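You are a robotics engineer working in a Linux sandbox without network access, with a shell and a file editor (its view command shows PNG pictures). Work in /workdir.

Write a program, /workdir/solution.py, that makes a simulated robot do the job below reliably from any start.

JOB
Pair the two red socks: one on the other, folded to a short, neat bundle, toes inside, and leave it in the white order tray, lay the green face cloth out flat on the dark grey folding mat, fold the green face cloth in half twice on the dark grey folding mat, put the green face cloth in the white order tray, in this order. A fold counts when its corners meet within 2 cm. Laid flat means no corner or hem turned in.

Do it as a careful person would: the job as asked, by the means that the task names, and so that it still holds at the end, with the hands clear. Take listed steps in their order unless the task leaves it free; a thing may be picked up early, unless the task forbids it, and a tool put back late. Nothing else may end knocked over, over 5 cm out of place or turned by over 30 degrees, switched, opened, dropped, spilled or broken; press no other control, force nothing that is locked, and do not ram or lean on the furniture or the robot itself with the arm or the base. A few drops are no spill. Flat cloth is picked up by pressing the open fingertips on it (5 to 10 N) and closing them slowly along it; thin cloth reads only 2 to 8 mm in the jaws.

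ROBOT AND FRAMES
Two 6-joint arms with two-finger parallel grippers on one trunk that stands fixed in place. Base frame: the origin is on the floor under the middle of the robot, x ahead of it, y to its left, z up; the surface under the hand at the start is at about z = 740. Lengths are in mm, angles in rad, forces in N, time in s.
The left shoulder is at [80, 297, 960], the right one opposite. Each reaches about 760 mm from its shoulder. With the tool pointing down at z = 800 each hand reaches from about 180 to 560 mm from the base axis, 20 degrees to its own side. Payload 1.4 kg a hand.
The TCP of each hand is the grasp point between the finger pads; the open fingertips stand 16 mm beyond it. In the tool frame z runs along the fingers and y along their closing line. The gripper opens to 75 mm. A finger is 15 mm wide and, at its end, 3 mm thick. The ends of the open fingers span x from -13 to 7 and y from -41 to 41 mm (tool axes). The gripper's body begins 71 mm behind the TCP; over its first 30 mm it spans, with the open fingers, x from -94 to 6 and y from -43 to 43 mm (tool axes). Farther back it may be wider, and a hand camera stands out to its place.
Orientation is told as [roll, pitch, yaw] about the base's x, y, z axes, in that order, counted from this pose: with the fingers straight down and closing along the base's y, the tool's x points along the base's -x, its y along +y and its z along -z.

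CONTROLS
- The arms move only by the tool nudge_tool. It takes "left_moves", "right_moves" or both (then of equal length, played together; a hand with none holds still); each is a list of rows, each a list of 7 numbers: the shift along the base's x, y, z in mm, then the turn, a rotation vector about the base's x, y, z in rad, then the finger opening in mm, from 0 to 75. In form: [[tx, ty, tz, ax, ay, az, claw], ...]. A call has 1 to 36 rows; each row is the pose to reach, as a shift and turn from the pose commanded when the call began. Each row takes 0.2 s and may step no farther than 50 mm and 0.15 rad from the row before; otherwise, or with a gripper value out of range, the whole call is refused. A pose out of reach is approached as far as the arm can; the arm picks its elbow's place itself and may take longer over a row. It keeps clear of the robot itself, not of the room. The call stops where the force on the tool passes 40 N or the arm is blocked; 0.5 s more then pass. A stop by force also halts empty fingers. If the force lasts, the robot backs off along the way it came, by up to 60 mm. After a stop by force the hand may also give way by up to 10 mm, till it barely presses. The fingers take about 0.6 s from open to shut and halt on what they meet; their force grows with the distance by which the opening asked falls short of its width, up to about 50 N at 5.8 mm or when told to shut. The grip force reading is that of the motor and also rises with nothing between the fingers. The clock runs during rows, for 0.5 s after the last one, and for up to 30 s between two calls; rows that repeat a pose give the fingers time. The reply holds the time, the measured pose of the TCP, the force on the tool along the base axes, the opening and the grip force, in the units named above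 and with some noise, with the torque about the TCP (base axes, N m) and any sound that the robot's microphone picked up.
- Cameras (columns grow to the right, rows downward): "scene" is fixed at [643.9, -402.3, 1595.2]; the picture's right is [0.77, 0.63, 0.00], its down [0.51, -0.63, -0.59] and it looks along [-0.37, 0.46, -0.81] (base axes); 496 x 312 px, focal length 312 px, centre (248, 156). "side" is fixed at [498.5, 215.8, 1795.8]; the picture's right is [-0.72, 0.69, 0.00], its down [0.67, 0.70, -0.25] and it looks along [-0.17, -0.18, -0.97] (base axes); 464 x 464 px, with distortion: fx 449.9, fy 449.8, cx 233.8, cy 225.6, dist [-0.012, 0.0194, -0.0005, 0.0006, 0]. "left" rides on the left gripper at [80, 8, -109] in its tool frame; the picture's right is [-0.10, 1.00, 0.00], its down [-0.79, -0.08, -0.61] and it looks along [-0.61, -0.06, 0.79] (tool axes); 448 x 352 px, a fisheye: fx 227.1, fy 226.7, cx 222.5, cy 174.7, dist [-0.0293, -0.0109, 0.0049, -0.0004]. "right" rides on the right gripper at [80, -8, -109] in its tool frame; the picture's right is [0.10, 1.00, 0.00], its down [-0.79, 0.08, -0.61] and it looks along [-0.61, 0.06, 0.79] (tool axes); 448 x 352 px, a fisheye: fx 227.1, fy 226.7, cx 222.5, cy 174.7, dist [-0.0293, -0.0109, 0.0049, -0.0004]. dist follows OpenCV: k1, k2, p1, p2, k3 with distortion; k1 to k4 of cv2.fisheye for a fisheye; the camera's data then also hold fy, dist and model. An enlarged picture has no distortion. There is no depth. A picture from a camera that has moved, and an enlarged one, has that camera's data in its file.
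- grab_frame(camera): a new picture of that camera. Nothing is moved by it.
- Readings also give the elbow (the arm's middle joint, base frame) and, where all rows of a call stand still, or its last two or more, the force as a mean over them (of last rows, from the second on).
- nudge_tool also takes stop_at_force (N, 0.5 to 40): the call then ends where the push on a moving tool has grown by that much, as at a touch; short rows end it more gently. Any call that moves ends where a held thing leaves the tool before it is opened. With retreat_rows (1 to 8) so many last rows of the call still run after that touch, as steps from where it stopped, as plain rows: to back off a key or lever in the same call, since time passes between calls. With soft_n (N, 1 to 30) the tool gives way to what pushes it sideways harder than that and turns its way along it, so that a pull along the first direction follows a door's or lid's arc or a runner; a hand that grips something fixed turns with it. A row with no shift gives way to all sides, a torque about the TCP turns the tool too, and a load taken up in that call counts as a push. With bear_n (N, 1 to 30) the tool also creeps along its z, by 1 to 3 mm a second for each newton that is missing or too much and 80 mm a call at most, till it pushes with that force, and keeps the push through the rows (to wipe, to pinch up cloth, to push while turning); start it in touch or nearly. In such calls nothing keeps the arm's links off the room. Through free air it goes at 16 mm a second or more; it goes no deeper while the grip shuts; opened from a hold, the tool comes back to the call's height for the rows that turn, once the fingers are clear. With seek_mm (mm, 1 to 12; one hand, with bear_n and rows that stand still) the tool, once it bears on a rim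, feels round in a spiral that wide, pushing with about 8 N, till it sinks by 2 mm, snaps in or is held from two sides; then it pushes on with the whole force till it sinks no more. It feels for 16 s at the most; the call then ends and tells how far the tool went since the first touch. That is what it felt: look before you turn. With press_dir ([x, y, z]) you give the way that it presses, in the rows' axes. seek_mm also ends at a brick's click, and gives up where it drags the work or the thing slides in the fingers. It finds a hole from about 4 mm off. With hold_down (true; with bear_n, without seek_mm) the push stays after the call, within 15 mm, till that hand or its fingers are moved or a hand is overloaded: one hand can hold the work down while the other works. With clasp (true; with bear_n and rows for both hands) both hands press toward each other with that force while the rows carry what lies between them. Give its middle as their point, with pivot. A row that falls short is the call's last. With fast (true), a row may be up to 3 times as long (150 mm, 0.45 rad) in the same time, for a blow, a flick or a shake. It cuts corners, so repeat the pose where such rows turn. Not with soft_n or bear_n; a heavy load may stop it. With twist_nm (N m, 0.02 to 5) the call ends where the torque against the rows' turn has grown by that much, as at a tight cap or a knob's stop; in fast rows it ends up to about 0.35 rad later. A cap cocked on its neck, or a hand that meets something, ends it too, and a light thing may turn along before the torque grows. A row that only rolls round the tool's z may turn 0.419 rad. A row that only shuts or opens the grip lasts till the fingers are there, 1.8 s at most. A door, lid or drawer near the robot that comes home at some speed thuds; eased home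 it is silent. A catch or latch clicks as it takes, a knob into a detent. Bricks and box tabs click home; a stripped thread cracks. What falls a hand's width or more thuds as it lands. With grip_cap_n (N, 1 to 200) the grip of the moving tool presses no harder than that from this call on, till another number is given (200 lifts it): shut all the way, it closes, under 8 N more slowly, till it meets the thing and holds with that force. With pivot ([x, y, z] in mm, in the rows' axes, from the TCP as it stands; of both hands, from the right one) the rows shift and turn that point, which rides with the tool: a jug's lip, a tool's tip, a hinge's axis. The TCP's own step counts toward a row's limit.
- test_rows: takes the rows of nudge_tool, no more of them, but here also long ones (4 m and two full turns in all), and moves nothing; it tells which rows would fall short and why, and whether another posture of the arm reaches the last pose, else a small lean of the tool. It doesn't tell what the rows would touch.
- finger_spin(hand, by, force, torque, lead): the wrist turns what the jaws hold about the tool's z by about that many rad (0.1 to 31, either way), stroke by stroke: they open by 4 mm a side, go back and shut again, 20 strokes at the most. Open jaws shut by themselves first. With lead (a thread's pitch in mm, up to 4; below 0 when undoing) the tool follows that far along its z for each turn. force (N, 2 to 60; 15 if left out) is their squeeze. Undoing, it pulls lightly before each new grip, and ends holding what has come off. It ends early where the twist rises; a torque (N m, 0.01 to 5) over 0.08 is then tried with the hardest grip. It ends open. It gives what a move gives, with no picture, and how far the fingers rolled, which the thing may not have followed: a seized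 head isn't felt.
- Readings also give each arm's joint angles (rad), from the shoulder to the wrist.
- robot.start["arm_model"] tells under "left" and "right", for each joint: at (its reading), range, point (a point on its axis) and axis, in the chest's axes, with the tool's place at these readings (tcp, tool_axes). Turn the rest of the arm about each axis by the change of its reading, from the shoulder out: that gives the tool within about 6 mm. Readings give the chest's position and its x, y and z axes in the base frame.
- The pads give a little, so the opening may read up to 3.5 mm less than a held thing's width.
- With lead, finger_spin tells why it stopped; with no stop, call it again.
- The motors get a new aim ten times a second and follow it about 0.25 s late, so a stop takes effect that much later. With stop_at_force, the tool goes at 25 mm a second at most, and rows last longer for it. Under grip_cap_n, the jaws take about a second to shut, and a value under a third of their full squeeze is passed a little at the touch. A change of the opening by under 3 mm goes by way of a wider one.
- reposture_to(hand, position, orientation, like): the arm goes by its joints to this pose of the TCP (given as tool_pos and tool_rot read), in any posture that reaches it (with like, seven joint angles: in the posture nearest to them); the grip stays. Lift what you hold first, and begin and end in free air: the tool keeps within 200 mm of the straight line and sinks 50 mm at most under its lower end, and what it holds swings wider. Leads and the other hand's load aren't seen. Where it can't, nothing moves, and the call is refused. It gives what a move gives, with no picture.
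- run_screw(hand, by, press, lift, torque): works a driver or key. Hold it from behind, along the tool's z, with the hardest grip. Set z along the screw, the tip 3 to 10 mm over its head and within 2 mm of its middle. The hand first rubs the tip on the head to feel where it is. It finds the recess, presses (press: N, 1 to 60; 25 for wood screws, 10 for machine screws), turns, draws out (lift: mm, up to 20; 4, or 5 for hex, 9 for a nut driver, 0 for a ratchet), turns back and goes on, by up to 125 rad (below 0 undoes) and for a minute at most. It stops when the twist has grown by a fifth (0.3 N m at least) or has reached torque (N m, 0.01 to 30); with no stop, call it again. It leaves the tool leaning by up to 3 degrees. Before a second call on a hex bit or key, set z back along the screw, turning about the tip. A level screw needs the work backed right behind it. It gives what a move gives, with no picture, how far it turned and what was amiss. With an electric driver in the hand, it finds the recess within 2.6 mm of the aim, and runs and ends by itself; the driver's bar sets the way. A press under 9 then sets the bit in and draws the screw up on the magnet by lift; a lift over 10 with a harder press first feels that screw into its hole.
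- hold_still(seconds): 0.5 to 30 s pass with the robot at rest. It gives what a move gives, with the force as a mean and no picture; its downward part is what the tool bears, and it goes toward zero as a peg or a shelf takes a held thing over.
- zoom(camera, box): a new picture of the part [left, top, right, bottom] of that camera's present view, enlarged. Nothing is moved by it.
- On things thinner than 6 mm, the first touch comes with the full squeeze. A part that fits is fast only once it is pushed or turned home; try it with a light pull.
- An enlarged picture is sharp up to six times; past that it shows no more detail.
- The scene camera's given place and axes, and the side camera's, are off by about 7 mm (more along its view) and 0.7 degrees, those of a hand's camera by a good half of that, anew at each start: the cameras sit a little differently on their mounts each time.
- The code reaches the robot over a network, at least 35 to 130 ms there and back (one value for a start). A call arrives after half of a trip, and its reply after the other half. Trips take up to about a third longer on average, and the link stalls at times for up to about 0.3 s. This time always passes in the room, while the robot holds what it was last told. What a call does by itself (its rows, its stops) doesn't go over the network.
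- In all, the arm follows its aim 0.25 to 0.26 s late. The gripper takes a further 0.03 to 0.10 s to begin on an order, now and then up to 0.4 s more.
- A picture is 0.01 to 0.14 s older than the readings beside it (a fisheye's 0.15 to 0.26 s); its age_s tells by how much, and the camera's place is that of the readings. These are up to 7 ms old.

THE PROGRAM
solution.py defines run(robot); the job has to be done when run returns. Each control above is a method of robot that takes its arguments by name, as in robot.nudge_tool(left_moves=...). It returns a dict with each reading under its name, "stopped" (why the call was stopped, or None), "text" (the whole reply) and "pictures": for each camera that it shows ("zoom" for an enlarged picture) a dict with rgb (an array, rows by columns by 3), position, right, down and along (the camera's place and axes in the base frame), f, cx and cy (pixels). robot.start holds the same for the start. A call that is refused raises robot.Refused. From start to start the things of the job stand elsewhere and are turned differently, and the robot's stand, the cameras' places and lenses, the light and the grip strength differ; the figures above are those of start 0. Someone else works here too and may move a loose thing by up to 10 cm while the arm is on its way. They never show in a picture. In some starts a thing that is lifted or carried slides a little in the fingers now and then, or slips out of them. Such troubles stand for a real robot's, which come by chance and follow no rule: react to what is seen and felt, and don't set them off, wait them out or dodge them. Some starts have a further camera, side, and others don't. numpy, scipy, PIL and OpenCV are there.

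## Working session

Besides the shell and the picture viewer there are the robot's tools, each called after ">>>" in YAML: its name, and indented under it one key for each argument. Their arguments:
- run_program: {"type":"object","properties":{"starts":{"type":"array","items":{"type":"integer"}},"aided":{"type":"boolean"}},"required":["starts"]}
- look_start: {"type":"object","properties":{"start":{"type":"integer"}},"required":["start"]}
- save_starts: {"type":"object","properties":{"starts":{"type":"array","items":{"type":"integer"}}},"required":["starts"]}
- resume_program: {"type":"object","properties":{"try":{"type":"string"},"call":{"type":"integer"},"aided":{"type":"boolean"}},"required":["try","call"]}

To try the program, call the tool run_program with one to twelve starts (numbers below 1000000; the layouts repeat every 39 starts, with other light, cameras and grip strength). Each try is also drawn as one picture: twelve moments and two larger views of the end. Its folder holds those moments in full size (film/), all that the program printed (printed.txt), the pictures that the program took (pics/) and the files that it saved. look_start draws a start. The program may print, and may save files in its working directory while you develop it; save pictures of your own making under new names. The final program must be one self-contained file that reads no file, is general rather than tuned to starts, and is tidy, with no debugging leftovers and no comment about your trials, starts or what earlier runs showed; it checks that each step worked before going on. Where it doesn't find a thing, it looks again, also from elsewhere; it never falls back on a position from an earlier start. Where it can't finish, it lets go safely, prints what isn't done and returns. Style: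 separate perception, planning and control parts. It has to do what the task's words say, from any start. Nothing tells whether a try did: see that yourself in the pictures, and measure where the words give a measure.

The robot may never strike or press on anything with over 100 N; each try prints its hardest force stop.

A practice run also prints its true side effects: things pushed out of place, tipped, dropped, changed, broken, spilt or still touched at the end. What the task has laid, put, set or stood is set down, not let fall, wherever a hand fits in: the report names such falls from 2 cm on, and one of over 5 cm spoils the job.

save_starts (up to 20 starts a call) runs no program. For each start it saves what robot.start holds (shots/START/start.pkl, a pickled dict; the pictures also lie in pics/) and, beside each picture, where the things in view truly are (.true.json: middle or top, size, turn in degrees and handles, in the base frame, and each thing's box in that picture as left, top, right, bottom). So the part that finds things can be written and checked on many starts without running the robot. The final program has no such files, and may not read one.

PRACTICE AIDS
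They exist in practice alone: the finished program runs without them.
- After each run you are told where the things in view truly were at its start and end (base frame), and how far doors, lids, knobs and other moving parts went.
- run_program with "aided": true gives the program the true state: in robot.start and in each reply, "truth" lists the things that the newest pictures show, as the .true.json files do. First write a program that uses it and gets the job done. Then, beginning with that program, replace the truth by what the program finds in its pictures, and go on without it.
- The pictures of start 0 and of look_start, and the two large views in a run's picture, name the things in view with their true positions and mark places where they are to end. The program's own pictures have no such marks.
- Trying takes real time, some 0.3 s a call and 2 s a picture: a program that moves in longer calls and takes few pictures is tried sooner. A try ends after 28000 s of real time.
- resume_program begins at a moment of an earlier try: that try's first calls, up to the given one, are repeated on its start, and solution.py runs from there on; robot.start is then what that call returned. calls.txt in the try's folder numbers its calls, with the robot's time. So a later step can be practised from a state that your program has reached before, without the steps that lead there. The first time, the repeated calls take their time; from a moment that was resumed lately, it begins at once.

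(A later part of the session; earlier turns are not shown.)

```bash
cd /workdir; cat src/p6_job.py
```

```text
# ======================================================================================
# Control: manoeuvres with fabric
# ======================================================================================

HANGING = 1060.0        # height of the fingertips at which the cloth or a sock hangs free


class Handling:
    """Carries out plans. Each manoeuvre begins and ends with parked hands, or raises a Setback."""

    def __init__(self, body, eyes):
        self.body, self.eyes = body, eyes

    def _take_edges(self, sight, plan):
        """The inner finger stays on the fabric while the outer one scoops the edge up against it.

        The edges are lifted a little, and put back unless all their layers have come along.
        Returns how far from their planned points on the fabric the fingers touched.
        """
        body, span = self.body, plan.style.depth + plan.style.margin
        outs = {hand: unit(tip_pose(grip).R[:2, 1]) for hand, grip in plan.first.items()}
        outs = {hand: out * np.sign(out @ plan.edges[hand].out) for hand, out in outs.items()}
        grips = {hand: grip._replace(p=grip.p + level(outs[hand]) * span / 2) for hand, grip in plan.first.items()}
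        body.hover(grips, span)
        grips = self.eyes.recheck(sight, grips)
        body.touch(grips)
        misses = {hand: (body.arms[hand].tip.p - grip.p)[:2] for hand, grip in grips.items()}
        body.pinch({hand: -out * (span / 2 + 8) for hand, out in outs.items()})
        taken = {hand: body.arms[hand].tip.p for hand in outs}
        body.move({hand: [Way(taken[hand] - 6 * level(out) + 28 * UP)] for hand, out in outs.items()}, speed=100, rest=1)
        if not all(body.holds(hand, plan.style.thick) for hand in outs):
            self._leave_edges(plan._replace(goals=plan.edges),
                              {hand: taken[hand] + 8 * level(out) + 12 * UP for hand, out in outs.items()}, 1)
            raise Setback("the fabric is not in the fingers")
        return misses

    def _leave_edges(self, plan, targets, tries=3):
        """Sets the edges down, opens with the lower finger still and draws the fingers out along themselves."""
        body, ways = self.body, {}
        body.close_in(targets, tries)
        for hand in targets:
            aim, out = body.arms[hand].aim, level(plan.goals[hand].out)
            p = aim.p + 3 * UP - 15 * aim.R[:, 1] * np.sign(aim.R[:, 1] @ out) * min(1, 2 * plan.style.back)
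            ways[hand] = [Way(p, gap=30), Way(p + 10 * out - 15 * aim.R[:, 2]), Way(p + 10 * out - 50 * aim.R[:, 2])]
        body.move(ways, speed=[80, 150, 150])
        body.park(list(targets))

    def fold(self, sight, plan):
        """Leads the edges over an arch to their goals; where the fingers took them a little off, so they are left."""
        targets, arches = {}, {}
        for hand, miss in self._take_edges(sight, plan).items():
            out, onward = plan.edges[hand].out, plan.goals[hand].out
            first, last = plan.first[hand], plan.last[hand]
            targets[hand] = last.p + level((miss @ out) * onward - (miss @ left_of(out)) * left_of(onward))
            first = first._replace(p=first.p + level(miss))
            top = length(targets[hand] - first.p) / 2 - plan.style.sag
            arches[hand] = [Way(*pose) for pose in arch(first, last._replace(p=targets[hand] + 8 * UP), top)[1:]]
        self.body.move(arches, speed=[120] + [150] * 4 + [120] * 2, rest=1)
        self._leave_edges(plan, targets)

    def drag(self, sight, plan):
        """Draws the fabric along the bench by one point of its edge."""
        (hand, first), (last,) = *plan.first.items(), plan.last.values()
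        way = unit(last.p - first.p)
        self._take_edges(sight, plan)
        self.body.move({hand: [Way(first.p + 30 * way + 50 * UP), Way(last.p - 30 * way + 30 * UP, tip_pose(last).R),
                               Way(last.p + 4 * UP)]}, speed=[200, 200, 120], rest=1)
        self._leave_edges(plan, {hand: last.p}, 1)

    def stack(self, sight, plan, bulge):
        """Lays a sock on the other. Its heel hangs down, so it touches first and trails toward the bulge."""
        body, hang = self.body, ((sight.points - np.mean([grip.p[:2] for grip in plan.first.values()], 0)) @ bulge).max()
        misses = self._take_edges(sight, plan)
        targets = {hand: plan.last[hand].p + level(misses[hand]) for hand in HANDS}
        body.move({hand: [Way(plan.first[hand].p + level(bulge) * 0.4 * hang + UP * (hang + 25))]
                   + [Way(targets[hand] + level(bulge) * aside * hang + UP * (up * hang + 6), tip_pose(plan.last[hand]).R)
                      for aside, up in ((0.9, 1.05), (0.8, 0.65), (0.3, 0.2), (0, 0))] for hand in HANDS},
                  speed=[150, 150, 100, 100, 100], rest=1)
        self._leave_edges(plan, targets)

    def lay_out(self, sight, plan):
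        """Hangs the cloth up by two corners, pulls the hem between them straight and lays it down toward the robot."""
        body = self.body
        self._take_edges(sight, plan)
        middle, ahead = (plan.last["left"].p + plan.last["right"].p) / 2, -level(plan.goals["left"].out)

        def half_span():
            return length(body.arms["left"].tip.p - body.arms["right"].tip.p) / 2

        def point(hand, forward, z):
            aside = SIDE[hand] * half - max(0, half - 128)      # a long hem gives way from the tray
            return at_height(middle + forward * ahead + aside * np.cross(UP, ahead), z)

        half = min(half_span(), 120) - 6
        raised = {hand: tip_pose(grip._replace(tilt=tilted(-ahead[:2], 0.6))).R for hand, grip in plan.last.items()}
        body.move({hand: [Way(plan.first[hand].p + 60 * UP), Way(point(hand, 250, HANGING), raised[hand])] for hand in HANDS})
        while half < 200:
            half += 12
            body.move({hand: [Way(point(hand, 250, HANGING))] for hand in HANDS}, speed=80, rest=1)
            if half - half_span() > 9:
                half = half_span() + 3
                break
        body.check_hold(HANDS)
        body.move({hand: [Way(point(hand, 380, HANGING - 20))] for hand in HANDS}, speed=150, rest=3)
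        targets = {hand: point(hand, 0, plan.style.height) for hand in HANDS}
        body.move({hand: [Way(point(hand, 70, 775), tip_pose(plan.last[hand]).R), Way(targets[hand] + 4 * UP)] for hand in HANDS},
                  speed=[170, 100], rest=1)
        self._leave_edges(plan, targets)

    def _hang_up(self, sight, plan, hang):
        """Lifts a thing by one edge till it hangs, and brings it over the place where its far end is to lie."""
        (hand, first), (last,) = *plan.first.items(), plan.last.values()
        inward, ahead = level(sight.centre - first.p[:2]), -level(plan.goals[hand].out)
        over = MAT_Z + TRAY_HEIGHT + hang + 35
        self._take_edges(sight, plan)
        self.body.move({hand: [Way(first.p + inward + 0.8 * hang * UP), Way(at_height(first.p + 1.6 * inward, over)),
                               Way(at_height(last.p + hang * ahead, over), tip_pose(last).R)]}, speed=130, rest=1)

    def _lay_down(self, plan, hang, shift=LEVEL):
        """Lowers a hanging thing on its far end and lays it down from there."""
        (hand, last), = plan.last.items()
        target, ahead = last.p + shift, -level(plan.goals[hand].out)
        ways = [Way(at_height(target + hang * ahead, self.body.arms[hand].aim.p[2]))]
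        ways += [Way(target + hang * (on * ahead + up * UP) + 8 * UP) for on, up in ((1, 0.9), (0.25, 0.17), (0, 0))]
        self.body.move({hand: ways}, speed=110, rest=1)
        self._leave_edges(plan, {hand: target})

    def spread(self, sight, plan):
        """Hangs a sock or the cloth up by one point, so that it falls open, and lays it down at full length."""
        self._hang_up(sight, plan, SOCK_LENGTH - 40)
        self._lay_down(plan, SOCK_LENGTH - 40)

    def stow(self, sight, plan):
        """Carries a folded thing, hanging by one side, to the tray, which may have been moved meanwhile."""
        (hand, first), = plan.first.items()
        hang = ((first.p[:2] - sight.points) @ plan.edges[hand].out).max()
        self._hang_up(sight, plan, hang)
        self._lay_down(plan, hang, self.eyes.tray_shift())


# ======================================================================================
# The job
# ======================================================================================

class Job:
    """Each step looks at the bench, says whether its work is done and, if not, makes one move toward it."""

    def __init__(self, robot):
        self.body = Body(robot)
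        self.space = self.body.space
        self.eyes = Eyes(self.body)
        self.handling = Handling(self.body, self.eyes)
        self.chance = np.random.default_rng(0)
        self.sock_folds = None      # once the socks are paired, the number of folds made in them
        self.cuffward = None        # and the way from their toes to their cuffs
        self.folds = None           # once the cloth has lain flat, the number of folds made in it

    @property
    def mat(self):
        return self.body.calibration.mat

    def prepare(self):
        self.body.park()
        self.eyes.calibrate()
        return True

    def keep_at(self, step, moves, failure):
        for _ in range(moves):
            try:
                if step():
                    return
            except Setback as setback:
                if isinstance(setback, Blocked):
                    self.space.caution = min(self.space.caution + 5, 18)
                self.body.let_go()
        raise Unfinished(failure)

    def in_tray(self, sight):
        return np.percentile(self.space.tray.margin(sight.points), 1) > -4

    def socks_still_stowed(self):
        return all(map(self.in_tray, self.eyes.find(red_mask, "the socks", MAT_Z + 13)))

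    def sock_step(self):
        self.eyes.tray()
        sights = self.eyes.find(red_mask, "the socks", MAT_Z + 6 + 3.5 * (self.sock_folds or 0))
        if len(sights) == 1 and self.sock_folds is not None:
            sight = sights[0] = self.eyes.from_above(sights[0])
            if self.sock_folds == 2 and is_bundle(sight):
                if self.in_tray(sight):
                    return True
                return self.carry_out(self.handling.stow, sight, plan_bundle(self.space, sight, self.cuffward))
            pair = read_sock(sight, self.cuffward)
            if is_pair(sight, pair):
                toes_out = pair.size > 0.87 * SOCK_LENGTH
                plan = (plan_toe_fold if toes_out else plan_cuff_fold)(self.space, pair)
                if np.isfinite(plan.cost):
                    self.sock_folds = 1 if toes_out else 2
                    self.cuffward = unit((pair.cuff if toes_out else pair.at(0.45 * pair.size)[0]) - pair.toe)
                    return self.handling.fold(sight, plan)
        self.sock_folds = 0 if len(sights) == 1 and self.sock_folds is not None else None
        self.cuffward = None
        socks = [read_sock(sight) for sight in sights]
        if len(socks) == 2 and all(map(is_flat_sock, sights, socks)):
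            plan, lower = plan_stack(self.space, socks)
            if np.isfinite(plan.cost):
                self.sock_folds, self.cuffward = 0, unit(lower.cuff - lower.toe)
                return self.handling.stack(sights[socks[0] is lower], plan, lower.bulge)
        return self.sort_socks(sights, socks)

    def sort_socks(self, sights, socks):
        """Lays out anew the sock that lies worst."""
        def neatness(k):
            lie = (socks[k].cuff[1] - socks[k].toe[1]) / 600
            return is_flat_sock(sights[k], socks[k]) + lie + self.chance.normal(0, 0.1)

        k = min(range(len(socks)), key=neatness)
        others = np.concatenate([sight.points[::20] for sight in sights if len(sights) == 1 or sight is not sights[k]])
        plan = plan_spread(self.space, sights[k], socks[k], others, self.mat, self.chance)
        return self.carry_out(self.handling.spread, sights[k], plan)

    def cloth_step(self):
        self.eyes.tray()
        sight = self.eyes.find(green_mask, "the face cloth", MAT_Z + 2 + 2.5 * (self.folds or 0))[0]
        if self.folds is not None or sight.area > 0.85 * CLOTH_SIDE ** 2:
            sight = self.eyes.from_above(sight)
        corners, place = four_corners(sight.outline), cloth_place(self.mat, self.space.tray)
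        on_mat = self.mat.margin(corners).min() > -5
        if is_folded(sight, corners, 0) and on_mat:
            self.folds = 0
            plan = plan_first_fold(self.space, corners)
            if np.isfinite(plan.cost):
                return self.handling.fold(sight, plan)
        elif self.folds in (0, 1) and is_folded(sight, corners, 1):
            self.folds = 1
            plan = plan_second_fold(self.space, corners)
            if np.isfinite(plan.cost):
                return self.handling.fold(sight, plan)
        elif self.folds in (1, 2) and is_folded(sight, corners, 2):
            self.folds = 2
            return self.in_tray(sight) or self.carry_out(self.handling.stow, sight, plan_packet(self.space, corners))
        doubled, self.folds = self.folds is not None and sight.area < 0.62 * CLOTH_SIDE ** 2, None
        return self.open_out(sight, place, doubled)

    def open_out(self, sight, place, doubled):
        """Makes one move toward a cloth that lies flat on its place."""
        in_tray = self.space.tray.margin(sight.points).max() > 0
        if not in_tray and length(sight.centre - place.centre) > 170:
            return self.carry_out(self.handling.drag, sight, plan_drag(self.space, sight, place, self.chance))
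        if not in_tray and not doubled and sight.area > self.chance.uniform(0.3, 0.5) * CLOTH_SIDE ** 2:
            plan = plan_lift(self.space, sight, place, self.chance)
            if np.isfinite(plan.cost):
                return self.handling.lay_out(sight, plan)
        return self.carry_out(self.handling.spread, sight, plan_shake_out(self.space, sight, place, self.chance))

    @staticmethod
    def carry_out(manoeuvre, sight, plan):
        if np.isinf(plan.cost):
            raise Setback("there is no way to reach it")
        manoeuvre(sight, plan)


def run(robot):
    job = Job(robot)
    try:
        job.keep_at(job.prepare, 3, "nothing is done: the robot could not take its bearings")
        job.keep_at(job.sock_step, 20, "the socks are not paired and in the tray, and the face cloth is not done")
        job.eyes.mat()
        job.keep_at(job.cloth_step, 30, "the face cloth is not folded and in the tray")
        job.keep_at(job.socks_still_stowed, 2, "the socks have not stayed in the tray")
    except Unfinished as reason:
        job.body.let_go()
        print("Not done:", reason)
    else:
        print("Done: the socks and the face cloth are folded and in the tray.")
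```

```bash
cd /workdir; cat src/p5_control.py
```

```text
# ======================================================================================
# Control
# ======================================================================================

STIFFNESS = np.array([70.0, 70.0, 70.0, 30.0, 30.0, 10.0]) * 1000      # of the joints, N mm / rad

Way = namedtuple("Way", "p R gap", defaults=(None, None, None))


def between(a, b, share):
    return Pose(a.p + share * (b.p - a.p), turn(share * turn_vector(b.R @ a.R.T)) @ a.R)


def rows_needed(a, b, step, twist):
    return max(length(b.p - a.p) / step, length(turn_vector(b.R @ a.R.T)) / twist, 0.1)


class Arm:
    """One arm: its readings, its commanded pose, and both as true poses of the fingertips."""

    def __init__(self, hand, start):
        self.hand = hand
        self.chain = Kinematics(start["arm_model"][hand], np.array(start["chest position"]))
        self.calibration = None
        self.update(start)
        self.command, self.gap, self.sunk = self.read, 75.0, np.zeros(6)

    def update(self, reply):
        rotation = Rotation.from_euler("xyz", reply[self.hand + "_tool_rot"]).as_matrix()
        self.read = Pose(np.array(reply[self.hand + "_tool_pos"]), rotation @ tool_axes(0))
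        self.jacobian = self.chain.jacobian(self.read)
        self.opening, self.push = reply[self.hand + "_finger_gap"], reply[self.hand + "_contact_force"][2]

    def _true_tip(self, tool):
        if self.calibration:
            tool = self.calibration.true_tool(self.hand, tool, self.chain.jacobian(tool))
        return Pose(tool.p + tool.R @ TIP, tool.R)

    @property
    def tip(self):
        """Where the fingertips are."""
        return self._true_tip(self.read)

    @property
    def aim(self):
        """Where the fingertips are told to be."""
        return self._true_tip(self.command)

    def command_for(self, tip):
        command = tool = tool_at(tip)
        for _ in range(2 if self.calibration else 0):
            shift, twist = self.calibration.tool_error(self.hand, self.chain.jacobian(command))
            command = Pose(tool.p - shift, twist.T @ tool.R)
        return command

    def give(self, force):
        """The shift and turn by which the command must lead the tool to push straight down so hard."""
        push = -force * UP
        return self.jacobian @ (self.jacobian.T @ np.r_[push, np.cross(self.read.R @ TIP, push)] / STIFFNESS)


class Body:
    """Moves the hands and takes pictures, all in the calibrated frame."""

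    def __init__(self, robot):
        self.robot = robot
        self.arms = {hand: Arm(hand, robot.start) for hand in HANDS}
        self.space = Space({hand: arm.chain for hand, arm in self.arms.items()})
        self.plain = {name: View(picture) for name, picture in robot.start["pictures"].items()}
        self.fixed = sorted(self.plain.keys() - HANDS, key=lambda name: self.plain[name].axes[2, 2])   # steepest first
        self.calibration = None

    def use(self, calibration):
        self.calibration = calibration
        for hand, arm in self.arms.items():
            arm.calibration, arm.chain.shift = calibration, calibration.arm_shift(hand)

    def _play(self, rows, **options):
        """Plays rows of (commanded pose, opening) for each hand."""
        for first in range(0, len(next(iter(rows.values()))), 36):
            moves = {}
            for hand in rows:
                start = self.arms[hand].command
                moves[hand + "_moves"] = [np.r_[pose.p - start.p, turn_vector(pose.R @ start.R.T), gap].tolist()
                                          for pose, gap in rows[hand][first:first + 36]]
            try:
                reply = self.robot.nudge_tool(**moves, **options)
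            except self.robot.Refused as refusal:
                raise Setback(refusal) from None
            problem = reply["stopped"] or next((key for key in reply if "out of reach" in key), None)
            for hand, arm in self.arms.items():
                arm.update(reply)
                if hand in rows:
                    arm.command, arm.gap = rows[hand][first:first + 36][-1]
                    if problem:
                        arm.command, arm.sunk = arm.read, np.zeros(6)
            if problem:
                raise (Blocked if "force" in problem or "blocked" in problem else Setback)(problem)

    def move(self, ways, speed=220.0, rest=0):
        """Leads each hand through its list of Ways, in step with the other; what a Way omits is kept."""
        rows = {hand: [(self.arms[hand].command, self.arms[hand].gap)] for hand in ways}
        aims = {hand: self.arms[hand].aim for hand in ways}
        legs = list(zip(*ways.values()))
        for leg, leg_speed in zip(legs, np.broadcast_to(speed, len(legs))):
            spans = {}
            for hand, way in zip(ways, leg):
                aims[hand] = Pose(aims[hand].p if way.p is None else np.asarray(way.p, float),
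                                  aims[hand].R if way.R is None else way.R)
                start, gap = rows[hand][-1]
                goal = self.space.eased(hand, self.arms[hand].command_for(aims[hand]))
                spans[hand] = (start, goal, gap, gap if way.gap is None else way.gap)
            count = int(np.ceil(max(max(rows_needed(a, b, 0.2 * leg_speed, 0.13), abs(to - gap) / leg_speed * 5)
                                    for a, b, gap, to in spans.values())))
            for share in np.arange(1, count + 1) / count:
                poses = {hand: self.space.eased(hand, between(a, b, share)) for hand, (a, b, _, _) in spans.items()}
                pieces = int(np.ceil(max(rows_needed(rows[hand][-1][0], poses[hand], 49, 0.147) for hand in ways)))
                for hand, (_, _, gap, to) in spans.items():
                    last = rows[hand][-1][0]
                    rows[hand] += [(between(last, poses[hand], (k + 1) / pieces), gap + share * (to - gap))
                                   for k in range(pieces)]
        self._play({hand: r[1:] + r[-1:] * rest for hand, r in rows.items()})

    def shift(self, shifts, gap=None, **options):
        self.move({hand: [Way(self.arms[hand].aim.p + shift, None, gap)] for hand, shift in shifts.items()}, **options)

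    def close_in(self, targets, tries=1):
        """Goes on by what the fingertips still lack of the targets, which makes up for the soft joints."""
        for _ in range(tries):
            self.shift({hand: target - self.arms[hand].tip.p for hand, target in targets.items()}, speed=100)
            if all(length((target - self.arms[hand].tip.p)[:2]) < 3 for hand, target in targets.items()):
                return

    def press(self, force, hands, gap=None, rows=2, slides=None, **options):
        """Sets the downward push of the soft arms and leads the fingers to the gap."""
        plan = {}
        for hand in hands:
            arm = self.arms[hand]
            give = arm.give(force) - arm.sunk
            arm.sunk = arm.sunk + give
            plan[arm] = (give + np.r_[slides[hand] if slides else (0, 0), 0, 0, 0, 0], arm.gap if gap is None else gap)
            rows = max(rows, int(np.ceil(length(give[:3]) / 20)))
        self._play({arm.hand: [(Pose(arm.command.p + give[:3] * k / rows + UP * ((rows - k) % 2) * 1.5,
                                     turn(give[3:] * k / rows) @ arm.command.R), arm.gap + (to - arm.gap) * k / rows)
                               for k in range(1, rows + 1)] for arm, (give, to) in plan.items()}, **options)

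    def wait(self, seconds):
        reply = self.robot.hold_still(seconds=seconds)
        for arm in self.arms.values():
            arm.update(reply)

    def _in_turn(self, ways, points, far_first):
        """Moves hands that work close to each other one after the other."""
        if len(ways) == 1 or points["left"][1] - points["right"][1] > 200:
            self.move(ways, rest=2)
            return
        for hand in sorted(ways, key=lambda hand: points[hand][0], reverse=far_first):
            self.move({hand: ways[hand]}, rest=2)

    def hover(self, grips, gap, height=75.0):
        """Brings the open hands over their grips."""
        ways = {}
        for hand, grip in grips.items():
            p, tip = self.arms[hand].aim.p, tip_pose(grip)
            ways[hand] = [Way(at_height(p, max(p[2], 850))), Way(at_height(tip.p, 860), tip.R, gap),
                          Way(tip.p + height * UP, tip.R)]
        self._in_turn(ways, {hand: grip.p for hand, grip in grips.items()}, True)

    def touch(self, grips, force=6.0):
        """Presses the open fingertips on the fabric."""
        ends = {hand: grip.p + UP * (np.abs(tip_pose(grip).R[2, :2]) @ [6, self.arms[hand].gap / 2])
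                for hand, grip in grips.items()}
        self.move({hand: [Way(end + 21 * UP, tip_pose(grips[hand]).R)] for hand, end in ends.items()}, rest=1)
        self.close_in(ends)
        if any(self.arms[hand].tip.p[2] > MAT_Z + 30 for hand in grips):
            raise Blocked("the fingers have met something")
        self.press(force, grips)
        too_hard = [hand for hand in grips if self.arms[hand].push > force + 9]
        if too_hard:
            self.shift(dict.fromkeys(too_hard, 3 * UP))

    def pinch(self, slides, force=6.0):
        """Closes the pressed fingertips slowly along the fabric, then firms the grip and eases the push."""
        self.press(force, slides, 0, 7, slides, grip_cap_n=200)
        self.press(0, slides, grip_cap_n=45)

    def holds(self, hand, thick=THINNEST):
        return self.arms[hand].gap == 0 and self.arms[hand].opening > thick

    def check_hold(self, hands):
        if not all(map(self.holds, hands)):
            raise Setback("the fabric is not in the fingers")

    def park(self, hands=HANDS):
        """Swings the empty hands up and aside, out of the cameras' way; hands that block each other step apart."""
        for _ in range(5):
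            places = {hand: self.arms[hand].aim.p for hand in hands}
            with suppress(Setback):
                self._in_turn({hand: [Way(at_height(p, max(p[2], 850))), Way([260, 500 * SIDE[hand], 940], tool_axes(0.0), 40)]
                               for hand, p in places.items()}, places, False)
                return
            for hand in hands:
                with suppress(Setback):
                    self.shift({hand: np.array([-15, 45 * SIDE[hand], 30])})

    def let_go(self):
        """Sets down on the mat whatever the hands hold, and parks them."""
        holding = [hand for hand in HANDS if self.holds(hand)]
        if len(holding) < len(HANDS):
            empty = [hand for hand in HANDS if hand not in holding]
            with suppress(Setback):
                self.shift(dict.fromkeys(empty, 2 * UP), gap=40)
            self.park(empty)
        for _ in range(3 if holding else 0):
            with suppress(Setback):
                self.move({hand: self._way_down(hand) for hand in holding}, speed=150, rest=1)
                break
        if holding:
            with suppress(Setback):
                self.shift(dict.fromkeys(holding, 2 * UP), gap=45, speed=100)
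            self.park(holding)

    def _way_down(self, hand):
        """The way to the nearest point well on the mat and off the tray; what hangs from the hand trails."""
        mat, p = self.calibration.mat, self.arms[hand].tip.p
        spots = Grid(mat.centre - 130, mat.centre + 130, 10.0).xy.reshape(-1, 2)
        spots = spots[self.space.tray.margin(spots) < -60]
        spot = spots[length(spots - p[:2] + [0.4 * (p[2] - MAT_Z), 0]).argmin()]
        over = max(p[2], 930) if self.space.tray.margin(p) > -20 else p[2]
        return [Way(at_height(p, over)), Way(at_height((p[:2] + spot) / 2, over)), Way(at_height(spot, min(p[2], MAT_Z + 20)))]

    def _true(self, camera, view):
        if not self.calibration:
            return view
        arm = self.arms.get(camera)
        return self.calibration.true_view(camera, view, *((arm.read, arm.jacobian) if arm else ()))

    def raw_picture(self, camera):
        return View(self.robot.grab_frame(camera=camera)["pictures"][camera])

    def picture(self, camera):
        return self._true(camera, self.raw_picture(camera))

    def raw_close_up(self, camera, points, wide=None):
        """An enlarged picture that holds the points; for a hand's camera, its present wide view is needed."""
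        wide = wide or self._true(camera, self.plain[camera])
        pixels, size = wide.pixels(points), np.array(wide.rgb.shape[1::-1])
        low, high = np.clip(pixels.min(0), 0, size - 20), np.clip(pixels.max(0), 20, size)
        box = np.r_[low, np.maximum(high, low + 20)].round().astype(int).tolist()
        return View(self.robot.zoom(camera=camera, box=box)["pictures"]["zoom"])

    def close_up(self, camera, points, wide=None):
        return self._true(camera, self.raw_close_up(camera, points, wide))
```

```bash
cd /workdir; cat src/p4_plan.py
```

```text
# ======================================================================================
# Planning: where the hands can go
# ======================================================================================

YAWS = np.radians(np.arange(-180, 180, 5.0))
LEANS = np.arange(-0.49, 0.71, 0.07)

LEVEL = np.zeros(3)
CAMERA = np.array([80.0, 0.0, -109.0])      # in the tool frame
CLEAR_VIEW = 0.235                          # the middle of what a hand's camera sees past the fingers, off their line

Grip = namedtuple("Grip", "p yaw lean tilt")    # a pose of the fingertips
Wish = namedtuple("Wish", "p yaws tilt span")   # a point for one finger, a cost for each yaw, the way to the other finger
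Plan = namedtuple("Plan", "cost first last")    # each hand's Grip for taking and for setting down
NO_PLAN = Plan(np.inf, None, None)


def cheapest(plans):
    return min(plans, key=lambda plan: plan.cost, default=NO_PLAN)


def tip_pose(grip):
    return Pose(np.asarray(grip.p, float), turn(grip.tilt) @ tool_axes(grip.yaw, grip.lean))


def tilted(way, angle):
    """The turn that tips the top of a hand toward the way."""
    return level(left_of(way)) * angle


def skews(way):
    """For each yaw, the angle from the way to the closing line."""
    return wrap(YAWS + np.pi / 2 - heading(way), np.pi)


def closing_along(way, weight, most=np.pi):
    """A cost for each yaw that favours a closing line along the way."""
    return np.where(np.abs(skews(way)) < most, weight * skews(way) ** 2, np.inf)


class Space:
    """Finds poses that the arms reach, clear of the robot, of each other, of the bench and of the tray."""

    def __init__(self, chains):
        self.chains = chains
        self.tray = None
        self.caution = 8.0      # the least room between a finger and the tray

    def _off_robot(self, balls):
        """Distance from the beam that carries the arms and from the shoulders on it."""
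        x, y, z = np.moveaxis(balls[..., :10, :], -1, 0)
        beam = length(np.maximum(np.stack([x - 168, np.abs(y) - 470, z - 935], -1), 0))
        shoulder = length(np.stack([x - 60, np.abs(y) - 300, z - 960], -1)) - 80
        return (np.minimum(beam, shoulder) - Kinematics.RADII[:10]).min(-1)

    def _off_bench(self, balls):
        balls, radii = balls[..., 1:9, :], Kinematics.RADII[1:9]
        floor = MAT_Z + TRAY_HEIGHT * (self.tray.margin(balls) > -radii - 10)
        return (balls[..., 2] - radii - floor).min(-1)

    def _off_tray(self, tip, span):
        """Distance of the open fingers' lower parts from the tray's wall."""
        outer = np.sign(tip.R[..., :2, 1] @ span)[..., None, None]
        below_rim = MAT_Z + TRAY_HEIGHT + 3 - tip.p[2]
        sides = np.array([[x, y, -up] for up in (0, below_rim) for x in (-10 - up / 4, 10) for y in (-4, length(span) + 4)])
        sides = np.where([False, True, False], outer * sides, sides)
        inside = self.tray.margin(tip.p + sides @ np.swapaxes(tip.R, -1, -2))
        return np.maximum(inside.min(-1) - TRAY_WALL, -inside.max(-1))

    def eased(self, hand, tool):
        """The pose itself or, where the arm cannot take it, one close by."""
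        chain = self.chains[hand]
        inward = unit((chain.base - tool.p) * [1, 1, 0])
        roll = chain.solve(tool)[2]
        tool = Pose(tool.p, tool.R @ turn(UP * (np.clip(roll, 0.1 - chain.most_roll, chain.most_roll - 0.1) - roll)))
        tilts = turn(np.multiply.outer(sorted(np.arange(-25, 65) * 0.02, key=abs), np.cross(UP, inward))) @ tool.R
        points = tool.p + (tool.R - tilts) @ TIP
        for pull in range(0, 200, 5):
            _, slack, roll = chain.solve(Pose(points + pull * inward, tilts), as_read=True)
            fits = (slack > 0.07) & (np.abs(roll) < chain.most_roll - 0.02)
            if fits.any():
                tool = Pose(points[fits.argmax()] + pull * inward, tilts[fits.argmax()])
                break
        for _ in range(20):
            lack = -self._off_robot(chain.balls(tool))
            if lack < 1:
                break
            tool = Pose(tool.p + [lack, 0, 0], tool.R)
        return tool

    def costs(self, hand, wish):
        """The cost of meeting the wish, for each yaw and lean; infinite where it cannot be done."""
        chain, (point, R) = self.chains[hand], tip_pose(Grip(wish.p, *np.meshgrid(YAWS, LEANS, indexing="ij"), wish.tilt))
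        tool = tool_at(Pose(point, R))
        outward = unit((tool.p - chain.base) * [1, 1, 0])
        strays = (25 * UP, -8 * UP, level(wish.span) / 2 + 6 * outward - 14 * UP)
        slack = np.min([chain.solve(Pose(tool.p + stray, R))[1] for stray in strays], axis=0)
        slack = np.minimum(slack, chain.most_roll - 0.15 - np.abs(chain.solve(tool)[2]))
        balls = chain.balls(tool)
        room = np.min([self._off_robot(balls), self._off_bench(balls) - 14,
                       self._off_tray(Pose(point, R), wish.span) - self.caution], axis=0)
        cost = (LEANS - 0.1) ** 2 + 0.3 * np.exp(-np.maximum(slack, 0) / 0.12) + 0.3 * np.exp(-np.maximum(room, 0) / 12)
        return np.where((slack > 0.1) & (room > 0), cost + wish.yaws[:, None], np.inf)

    def hold(self, wishes):
        """The best Grips that meet each hand's wish, and their cost."""
        options = {}
        for hand, wish in wishes.items():
            cost = self.costs(hand, wish)
            best = np.argsort(cost, axis=None)[:120 if len(wishes) > 1 else 1]
            yaws, leans = np.unravel_index(best, cost.shape)
            options[hand] = (cost[yaws, leans], Grip(wish.p, YAWS[yaws], LEANS[leans], wish.tilt))
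        total = next(iter(options.values()))[0]
        if len(wishes) > 1:
            left, right = (self.chains[hand].balls(tool_at(tip_pose(options[hand][1]))) for hand in wishes)
            apart = np.array([(length(one[:, None, None] - right) - Kinematics.RADII[:, None, None]
                               - Kinematics.RADII).min((0, 2)) for one in left])
            total = np.add.outer(*(cost for cost, _ in options.values()))
            total = np.where(apart > 0, total + 0.6 * np.exp(-np.maximum(apart, 0) / 15), np.inf)
        chosen = np.unravel_index(total.argmin(), total.shape)
        return {hand: grip._replace(yaw=grip.yaw[k], lean=grip.lean[k])
                for (hand, (_, grip)), k in zip(options.items(), chosen)}, total.min()

    def carry(self, picks, places, ends, stiffness=3.0):
        """A Plan for taking something as the picks wish and setting it down as the places do.

        For each hand and each yaw of taking, ends holds the yaw of setting down that wrings the thing least.
        """
        wrung = {hand: stiffness * (YAWS - end[:, None]) ** 2 for hand, end in ends.items()}
        later = {hand: (self.costs(hand, wish).min(1) + wrung[hand]).min(1) for hand, wish in places.items()}
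        first, cost = self.hold({hand: wish._replace(yaws=wish.yaws + later[hand]) for hand, wish in picks.items()})
        if np.isinf(cost):
            return NO_PLAN
        last, more = self.hold({hand: wish._replace(yaws=wish.yaws + wrung[hand][YAWS == first[hand].yaw][0])
                                for hand, wish in places.items()})
        return Plan(cost + more, first, last)

    def lookout(self, outline):
        """The hand, and the pose of its fingertips, whose camera shows the outline best from above."""
        yaws, tilts = np.meshgrid(YAWS, np.arange(0, 0.9, 0.05))
        middle = at_height(Rect.around(outline).centre, MAT_Z)
        distance = np.maximum(260, 2.9 * (np.abs(direction(yaws) @ (outline - middle[:2]).T).max(-1) + 22))
        lens = CAMERA + np.multiply.outer(distance, [-np.sin(CLEAR_VIEW), 0, np.cos(CLEAR_VIEW)])
        hand = HANDS[int(middle[1] < 0)]
        chain = self.chains[hand]
        R = turn(np.multiply.outer(tilts, np.cross(unit((middle - chain.base) * [1, 1, 0]), UP)))
        R = R @ tool_axes(yaws, -CLEAR_VIEW)
        tool = Pose(middle - (R @ lens[..., None])[..., 0], R)
        _, slack, roll = chain.solve(tool)
        fits = (slack > 0.12) & (np.abs(roll) < chain.most_roll - 0.25) & (self._off_robot(chain.balls(tool)) > 20)
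        cost = tilts + distance / 500 + 0.03 * np.abs(yaws) + 10 * ~fits
        k = np.unravel_index(cost.argmin(), cost.shape)
        return hand, Pose(tool.p[k] + R[k] @ TIP, R[k])


# ======================================================================================
# Planning: taking fabric by an edge
# ======================================================================================

Edge = namedtuple("Edge", "p out")      # a point on a fabric's edge, and the way that leads off the fabric there

# One finger stands depth inside the edge and the other margin outside it, the hand tipped outward by tilt.
# The edge is carried over an arch that is sag lower than the fabric allows, and let go at height, tipped by back.
# With all the layers in the jaws, these read at least thick.
Style = namedtuple("Style", "depth margin tilt sag height back thick", defaults=(THINNEST,))
LAYING = Style(24, 9, 0.08, 0, 755, 0.4)
FIRST_FOLD = Style(24, 9, 0.1, 12, 756, 0.3)
SECOND_FOLD = Style(22, 12, 0.15, 20, 762, 0.55, 2.9)
PACKET = Style(26, 12, 0.2, 0, 760, 0.45, 4.5)
SOCK = Style(20, 9, 0.1, 0, 760, 0.3)
TOE_FOLD = Style(30, 12, 0.15, 8, 768, 0.3)
CUFF_FOLD = Style(32, 12, 0.15, 4, 780, 0.4)
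BUNDLE = Style(40, 14, 0.17, 0, 764, 0.3, 4.2)

EdgePlan = namedtuple("EdgePlan", "cost first last style edges goals")


def dearer(plan, by):
    return plan._replace(cost=plan.cost + by)


def plan_edges(space, style, edges, goals, twist=None, stiffness=3.0):
    """How each hand takes its edge and brings it to its goal, where it is tipped less if it must be.

    The fabric is turned by twist on the way or, with no twist given, folded over, which mirrors the grip.
    """
    if twist is None:
        ends = {hand: YAWS + wrap(heading(goals[hand].out) - heading(out), np.pi) - 2 * skews(out)
                for hand, (_, out) in edges.items()}
    else:
        ends = dict.fromkeys(edges, YAWS + twist)
    picks = {hand: Wish(at_height(p - style.depth * out, MAT_Z), closing_along(out, 2.0, 0.6),
                        tilted(out, style.tilt), (style.depth + style.margin) * out) for hand, (p, out) in edges.items()}
    best = NO_PLAN
    for less in (0, 0.5, 1):
        if best.cost > 2 * less:
            back = (1 - less) * style.back
            places = {hand: Wish(at_height(p - style.depth * out, style.height), closing_along(out, 0.5),
                                 tilted(out, back), 22 * out) for hand, (p, out) in goals.items()}
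            plan = EdgePlan(*space.carry(picks, places, ends, stiffness), style._replace(back=back), edges, goals)
            best = cheapest([best, dearer(plan, 2 * less)])
    return best


def plan_one_hand(space, style, edge, goal, twist=None, stiffness=3.0):
    """The best way for either hand to bring the edge to the goal."""
    return cheapest(plan_edges(space, style, {hand: edge}, {hand: goal}, twist, stiffness) for hand in HANDS)


def arch(first, last, top, count=8):
    """Poses along a pointed arch from one grip to another."""
    poses = []
    for angle in np.linspace(0, np.pi, count + 1)[1:]:
        share = (1 - np.cos(angle)) / 2
        rise = top * (np.sin(angle) + 1 - abs(np.cos(angle))) / 2
        p, *attitude = (a + share * (b - a) for a, b in zip(first, last))
        poses.append(tip_pose(Grip(p + rise * UP, *attitude)))
    return poses


# ======================================================================================
# Planning: the socks
# ======================================================================================

def toe_edge(sock, angle=0.0):
    """The edge at the toe, or so far round the toe's curve toward the sole."""
    ahead = -sock.at(0)[1]
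    out = turned(ahead, angle * np.sign(left_of(ahead) @ sock.bulge))
    return Edge(sock.toe + (out - ahead) * sock.width / 2, out)


def cuff_edge(sock, sideways=False):
    """The edge at the cuff's end, or close to it on the side away from the heel."""
    way = sock.at(sock.size)[1]
    out = -left_of(way) * np.sign(left_of(way) @ sock.bulge)
    return Edge(sock.cuff - 24 * way + out * sock.width / 2, out) if sideways else Edge(sock.cuff, way)


def plan_stack(space, socks):
    """Both hands take one sock at its ends and lay it on the other. Returns the plan and the lower sock."""
    best = (NO_PLAN, None)
    for angle, sideways, (upper, lower) in product((0, 0.35, 0.7, -0.7, -1.57), (False, True), permutations(socks)):
        twist = wrap(heading(lower.cuff - lower.toe) - heading(upper.cuff - upper.toe))
        hands = HANDS if lower.toe[1] > lower.cuff[1] else HANDS[::-1]
        edges, goals = ({hand: (toe_edge(sock, angle), cuff_edge(sock, sideways))[hands.index(hand)] for hand in HANDS}
                        for sock in (upper, lower))
        awkward = 2 * abs(angle) + sideways + abs(lower.heel[0] - 450) / 60
        awkward += max(0, space.tray.margin(lower.points).max() + 35) / 10
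        if awkward < best[0].cost and abs(twist) < 1.6 and goals["left"].p[1] - goals["right"].p[1] > 100:
            plan = dearer(plan_edges(space, SOCK, edges, goals, twist), awkward)
            best = (plan, lower) if plan.cost < best[0].cost else best
    return best


def plan_toe_fold(space, pair):
    """The toes are laid just past the heels."""
    crease, onward = (pair.at(pair.size - share * SOCK_LENGTH)[0] for share in (0.68, 0.36))
    way = unit(onward - crease)
    return plan_one_hand(space, TOE_FOLD, toe_edge(pair), Edge(crease + (length(pair.toe - crease) - 10) * way, way))


def plan_cuff_fold(space, pair):
    """The cuffs are laid over the toes, right up to the first fold."""
    way = unit(pair.toe - pair.at(0.45 * pair.size)[0])
    return cheapest(dearer(plan_one_hand(space, style, cuff_edge(pair), Edge(pair.toe + 8 * way, way)), cramped)
                    for cramped, style in ((0, CUFF_FOLD), (0.4, CUFF_FOLD._replace(margin=6, tilt=0.03))))


def plan_spread(space, sight, sock, others, mat, chance):
    """One hand takes a sock by an end, or else by any edge, and lays it out across a free part of the mat."""
    way = direction(chance.uniform(-np.pi, np.pi))
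    plans = []
    for edge, side, doubt in ((toe_edge(sock), -1, 0.2), (cuff_edge(sock), 1, 0), (Edge(sight.rim(way), way), 1, 3)):
        doubt += chance.normal(0, 0.3)
        for x in range(-120, 121, 60):
            lane = np.linspace(mat.centre + [x, 130 * side], mat.centre + [x, -150 * side], 8)
            crowded = max(0, 100 - cKDTree(others).query(lane)[0].min()) if len(others) else 0
            goal = Edge(lane[0], unit(lane[0] - lane[-1]))
            plan = plan_one_hand(space, SOCK, edge, goal, wrap(heading(goal.out) - heading(edge.out)))
            plans.append(dearer(plan, doubt + crowded / 10 + abs(lane[0, 0] - 430) / 300))
    return cheapest(plans)


def plan_bundle(space, bundle, cuffward):
    """A hand takes all layers of the bundle at the cuffs' ends and lays it as far back in the tray as it reaches."""
    tray, best = space.tray, NO_PLAN
    for back, angle in product(range(95, -61, -15), (0, 0.6, -0.6)):
        out, awkward = turned(-cuffward, angle), (95 - back) / 30 + 3 * abs(angle)
        edge = Edge(bundle.rim(out), out)
        for way in (-tray.axes[0], -tray.axes[1], tray.axes[1]):
            if awkward < best.cost:
                goal = Edge(tray.centre + back * tray.axes[0] + length(edge.p - bundle.centre) * way, way)
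                plan = plan_edges(space, BUNDLE, {"left": edge}, {"left": goal}, wrap(heading(way) - heading(out)))
                best = cheapest([best, dearer(plan, awkward + 0.2 * (1 - way @ out))])
    return best


# ======================================================================================
# Planning: the face cloth
# ======================================================================================

def cloth_place(mat, tray):
    """The square on the mat, within reach and clear of the tray, where the cloth is to lie."""
    def badness(square):
        rim = np.concatenate([np.linspace(a, b, 12) for a, b in zip(square.corners, np.roll(square.corners, 1, 0))])
        return (3 * max(0, 10 - mat.margin(rim).min()) + 2 * max(0, 32 + tray.margin(rim).max())
                + 0.3 * abs(square.x - 420) + 0.2 * abs(square.y - mat.y))

    return min((Rect(*(mat.centre + shift), mat.yaw, CLOTH_SIDE, CLOTH_SIDE)
                for shift in product(range(-60, 61, 4), range(-100, 21, 4))), key=badness)


def hem_at(corner, out):
    """The point close to a corner on that one of its two hems which faces most the given way."""
    normal, along = max(permutations([turned(-corner.inward, sign * np.pi / 4) for sign in (-1, 1)]),
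                        key=lambda hems: hems[0] @ out)
    return Edge(corner.p - 16 * along, normal)


def plan_draw(space, heap, goal, leading, chance):
    """One hand takes the heap by a corner, best by one that lies the leading way, or else by any edge."""
    options = [(2 + chance.random(), Edge(heap.rim(way), way)) for way in direction(chance.uniform(0, 7) + np.arange(6))]
    for corner, sign in product(find_corners(heap.outline), (-1, 1)):
        cost = chance.normal(0, 0.1) - 0.3 * corner.score - (corner.p - heap.centre) @ leading / 28000
        options.append((cost, hem_at(corner, sign * left_of(corner.inward))))
    best = NO_PLAN
    for cost, edge in sorted(options, key=lambda option: option[0]):
        if cost < best.cost:
            plan = plan_one_hand(space, LAYING, edge, goal, wrap(heading(goal.out) - heading(edge.out)), 0.1)
            best = cheapest([best, plan._replace(cost=cost + 0.5 * plan.cost)])
    return best


def plan_drag(space, heap, place, chance):
    """The heap is drawn across the middle of its place."""
    way = unit(place.centre - heap.centre)
    return plan_draw(space, heap, Edge(place.centre + 115 * way, way), place.centre - heap.centre, chance)


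def plan_shake_out(space, heap, place, chance):
    """The heap is hung up, so that it falls open, and laid down toward the robot."""
    return plan_draw(space, heap, Edge(place.centre - 150 * place.axes[0], -place.axes[0]), np.zeros(2), chance)


def plan_lift(space, heap, place, chance):
    """Two grips, best at neighbouring corners, by which the cloth is hung up and laid on its place."""
    pairs = []
    for left, right in permutations(find_corners(heap.outline), 2):
        line = left.p - right.p
        span, aside = length(line) / CLOTH_SIDE, (heap.outline - left.p) @ left_of(unit(line))
        if 0.63 < span < 1.08 and line[1] > 60:
            cost = min(aside.max(), -aside.min()) / 60 - left.score - right.score - 0.7 * span
            cost += 0.2 * (np.pi / 2 - heading(line)) ** 2 + max(0, 130 - line[1]) / 60 + chance.normal(0, 0.07)
            pairs.append((cost, left, right, -left_of(unit(line)) * np.sign(aside.max() + aside.min())))
    goals = {hand: Edge(place.centre + [-CLOTH_SIDE / 2 - 10, 123 * SIDE[hand]] @ place.axes, -place.axes[0]) for hand in HANDS}
    best = NO_PLAN
    for cost, left, right, out in sorted(pairs, key=lambda pair: pair[0])[:8]:
        if cost < best.cost:
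            plan = plan_edges(space, LAYING, {"left": hem_at(left, out), "right": hem_at(right, out)}, goals,
                              np.pi / 2 - heading(left.p - right.p), 0.4)
            best = cheapest([best, plan._replace(cost=cost + 0.3 * plan.cost)])
    return best


def plan_second_fold(space, corners):
    """One hand takes the middle of a short side of the folded cloth and lays it on the other."""
    right, left = (corners[0] + corners[1]) / 2, (corners[2] + corners[3]) / 2
    return cheapest(plan_one_hand(space, SECOND_FOLD, Edge(a, unit(a - b)), Edge(b, unit(b - a)))
                    for a, b in permutations((left, right)))


def corner_edge(corner, out, aside, angle, inset):
    """The edge so far from a corner of the hem that faces out; with an angle, it is taken across the corner."""
    return Edge(corner - inset * aside, np.cos(angle) * out + np.sin(angle) * aside)


def plan_first_fold(space, corners):
    """Both hands lay the far hem on the near one; they hold it as close to its corners as they can."""
    near_right, far_right, far_left, near_left = corners
    out = unit(far_left + far_right - near_left - near_right)
    holds = {}
    for hand, far, near in (("left", far_left, near_left), ("right", far_right, near_right)):
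        options, aside = [], SIDE[hand] * left_of(out)
        for angle, inset, awkward in ((0, 16, 0), (0.35, 9, 0.1), (0.7, 2, 0.3), (0, 34, 1)):
            hold = corner_edge(far, out, aside, angle, inset), corner_edge(near, -out, aside, angle, inset)
            options.append((awkward + plan_edges(space, FIRST_FOLD, *({hand: edge} for edge in hold)).cost, hold))
        holds[hand] = min(options, key=lambda option: option[0])[1]
    return plan_edges(space, FIRST_FOLD, *({hand: holds[hand][k] for hand in HANDS} for k in (0, 1)))


def plan_packet(space, corners):
    """A hand takes the folded cloth by its open hems and lays it in the near end of the tray."""
    tray, (near_right, far_right, far_left, near_left) = space.tray, corners
    edge = Edge((near_left + near_right) / 2, unit(near_left + near_right - far_left - far_right))
    goal = Edge(tray.centre + [30 - tray.long / 2, 0] @ tray.axes, -tray.axes[0])
    return plan_one_hand(space, PACKET, edge, goal, wrap(heading(goal.out) - heading(edge.out)))
```

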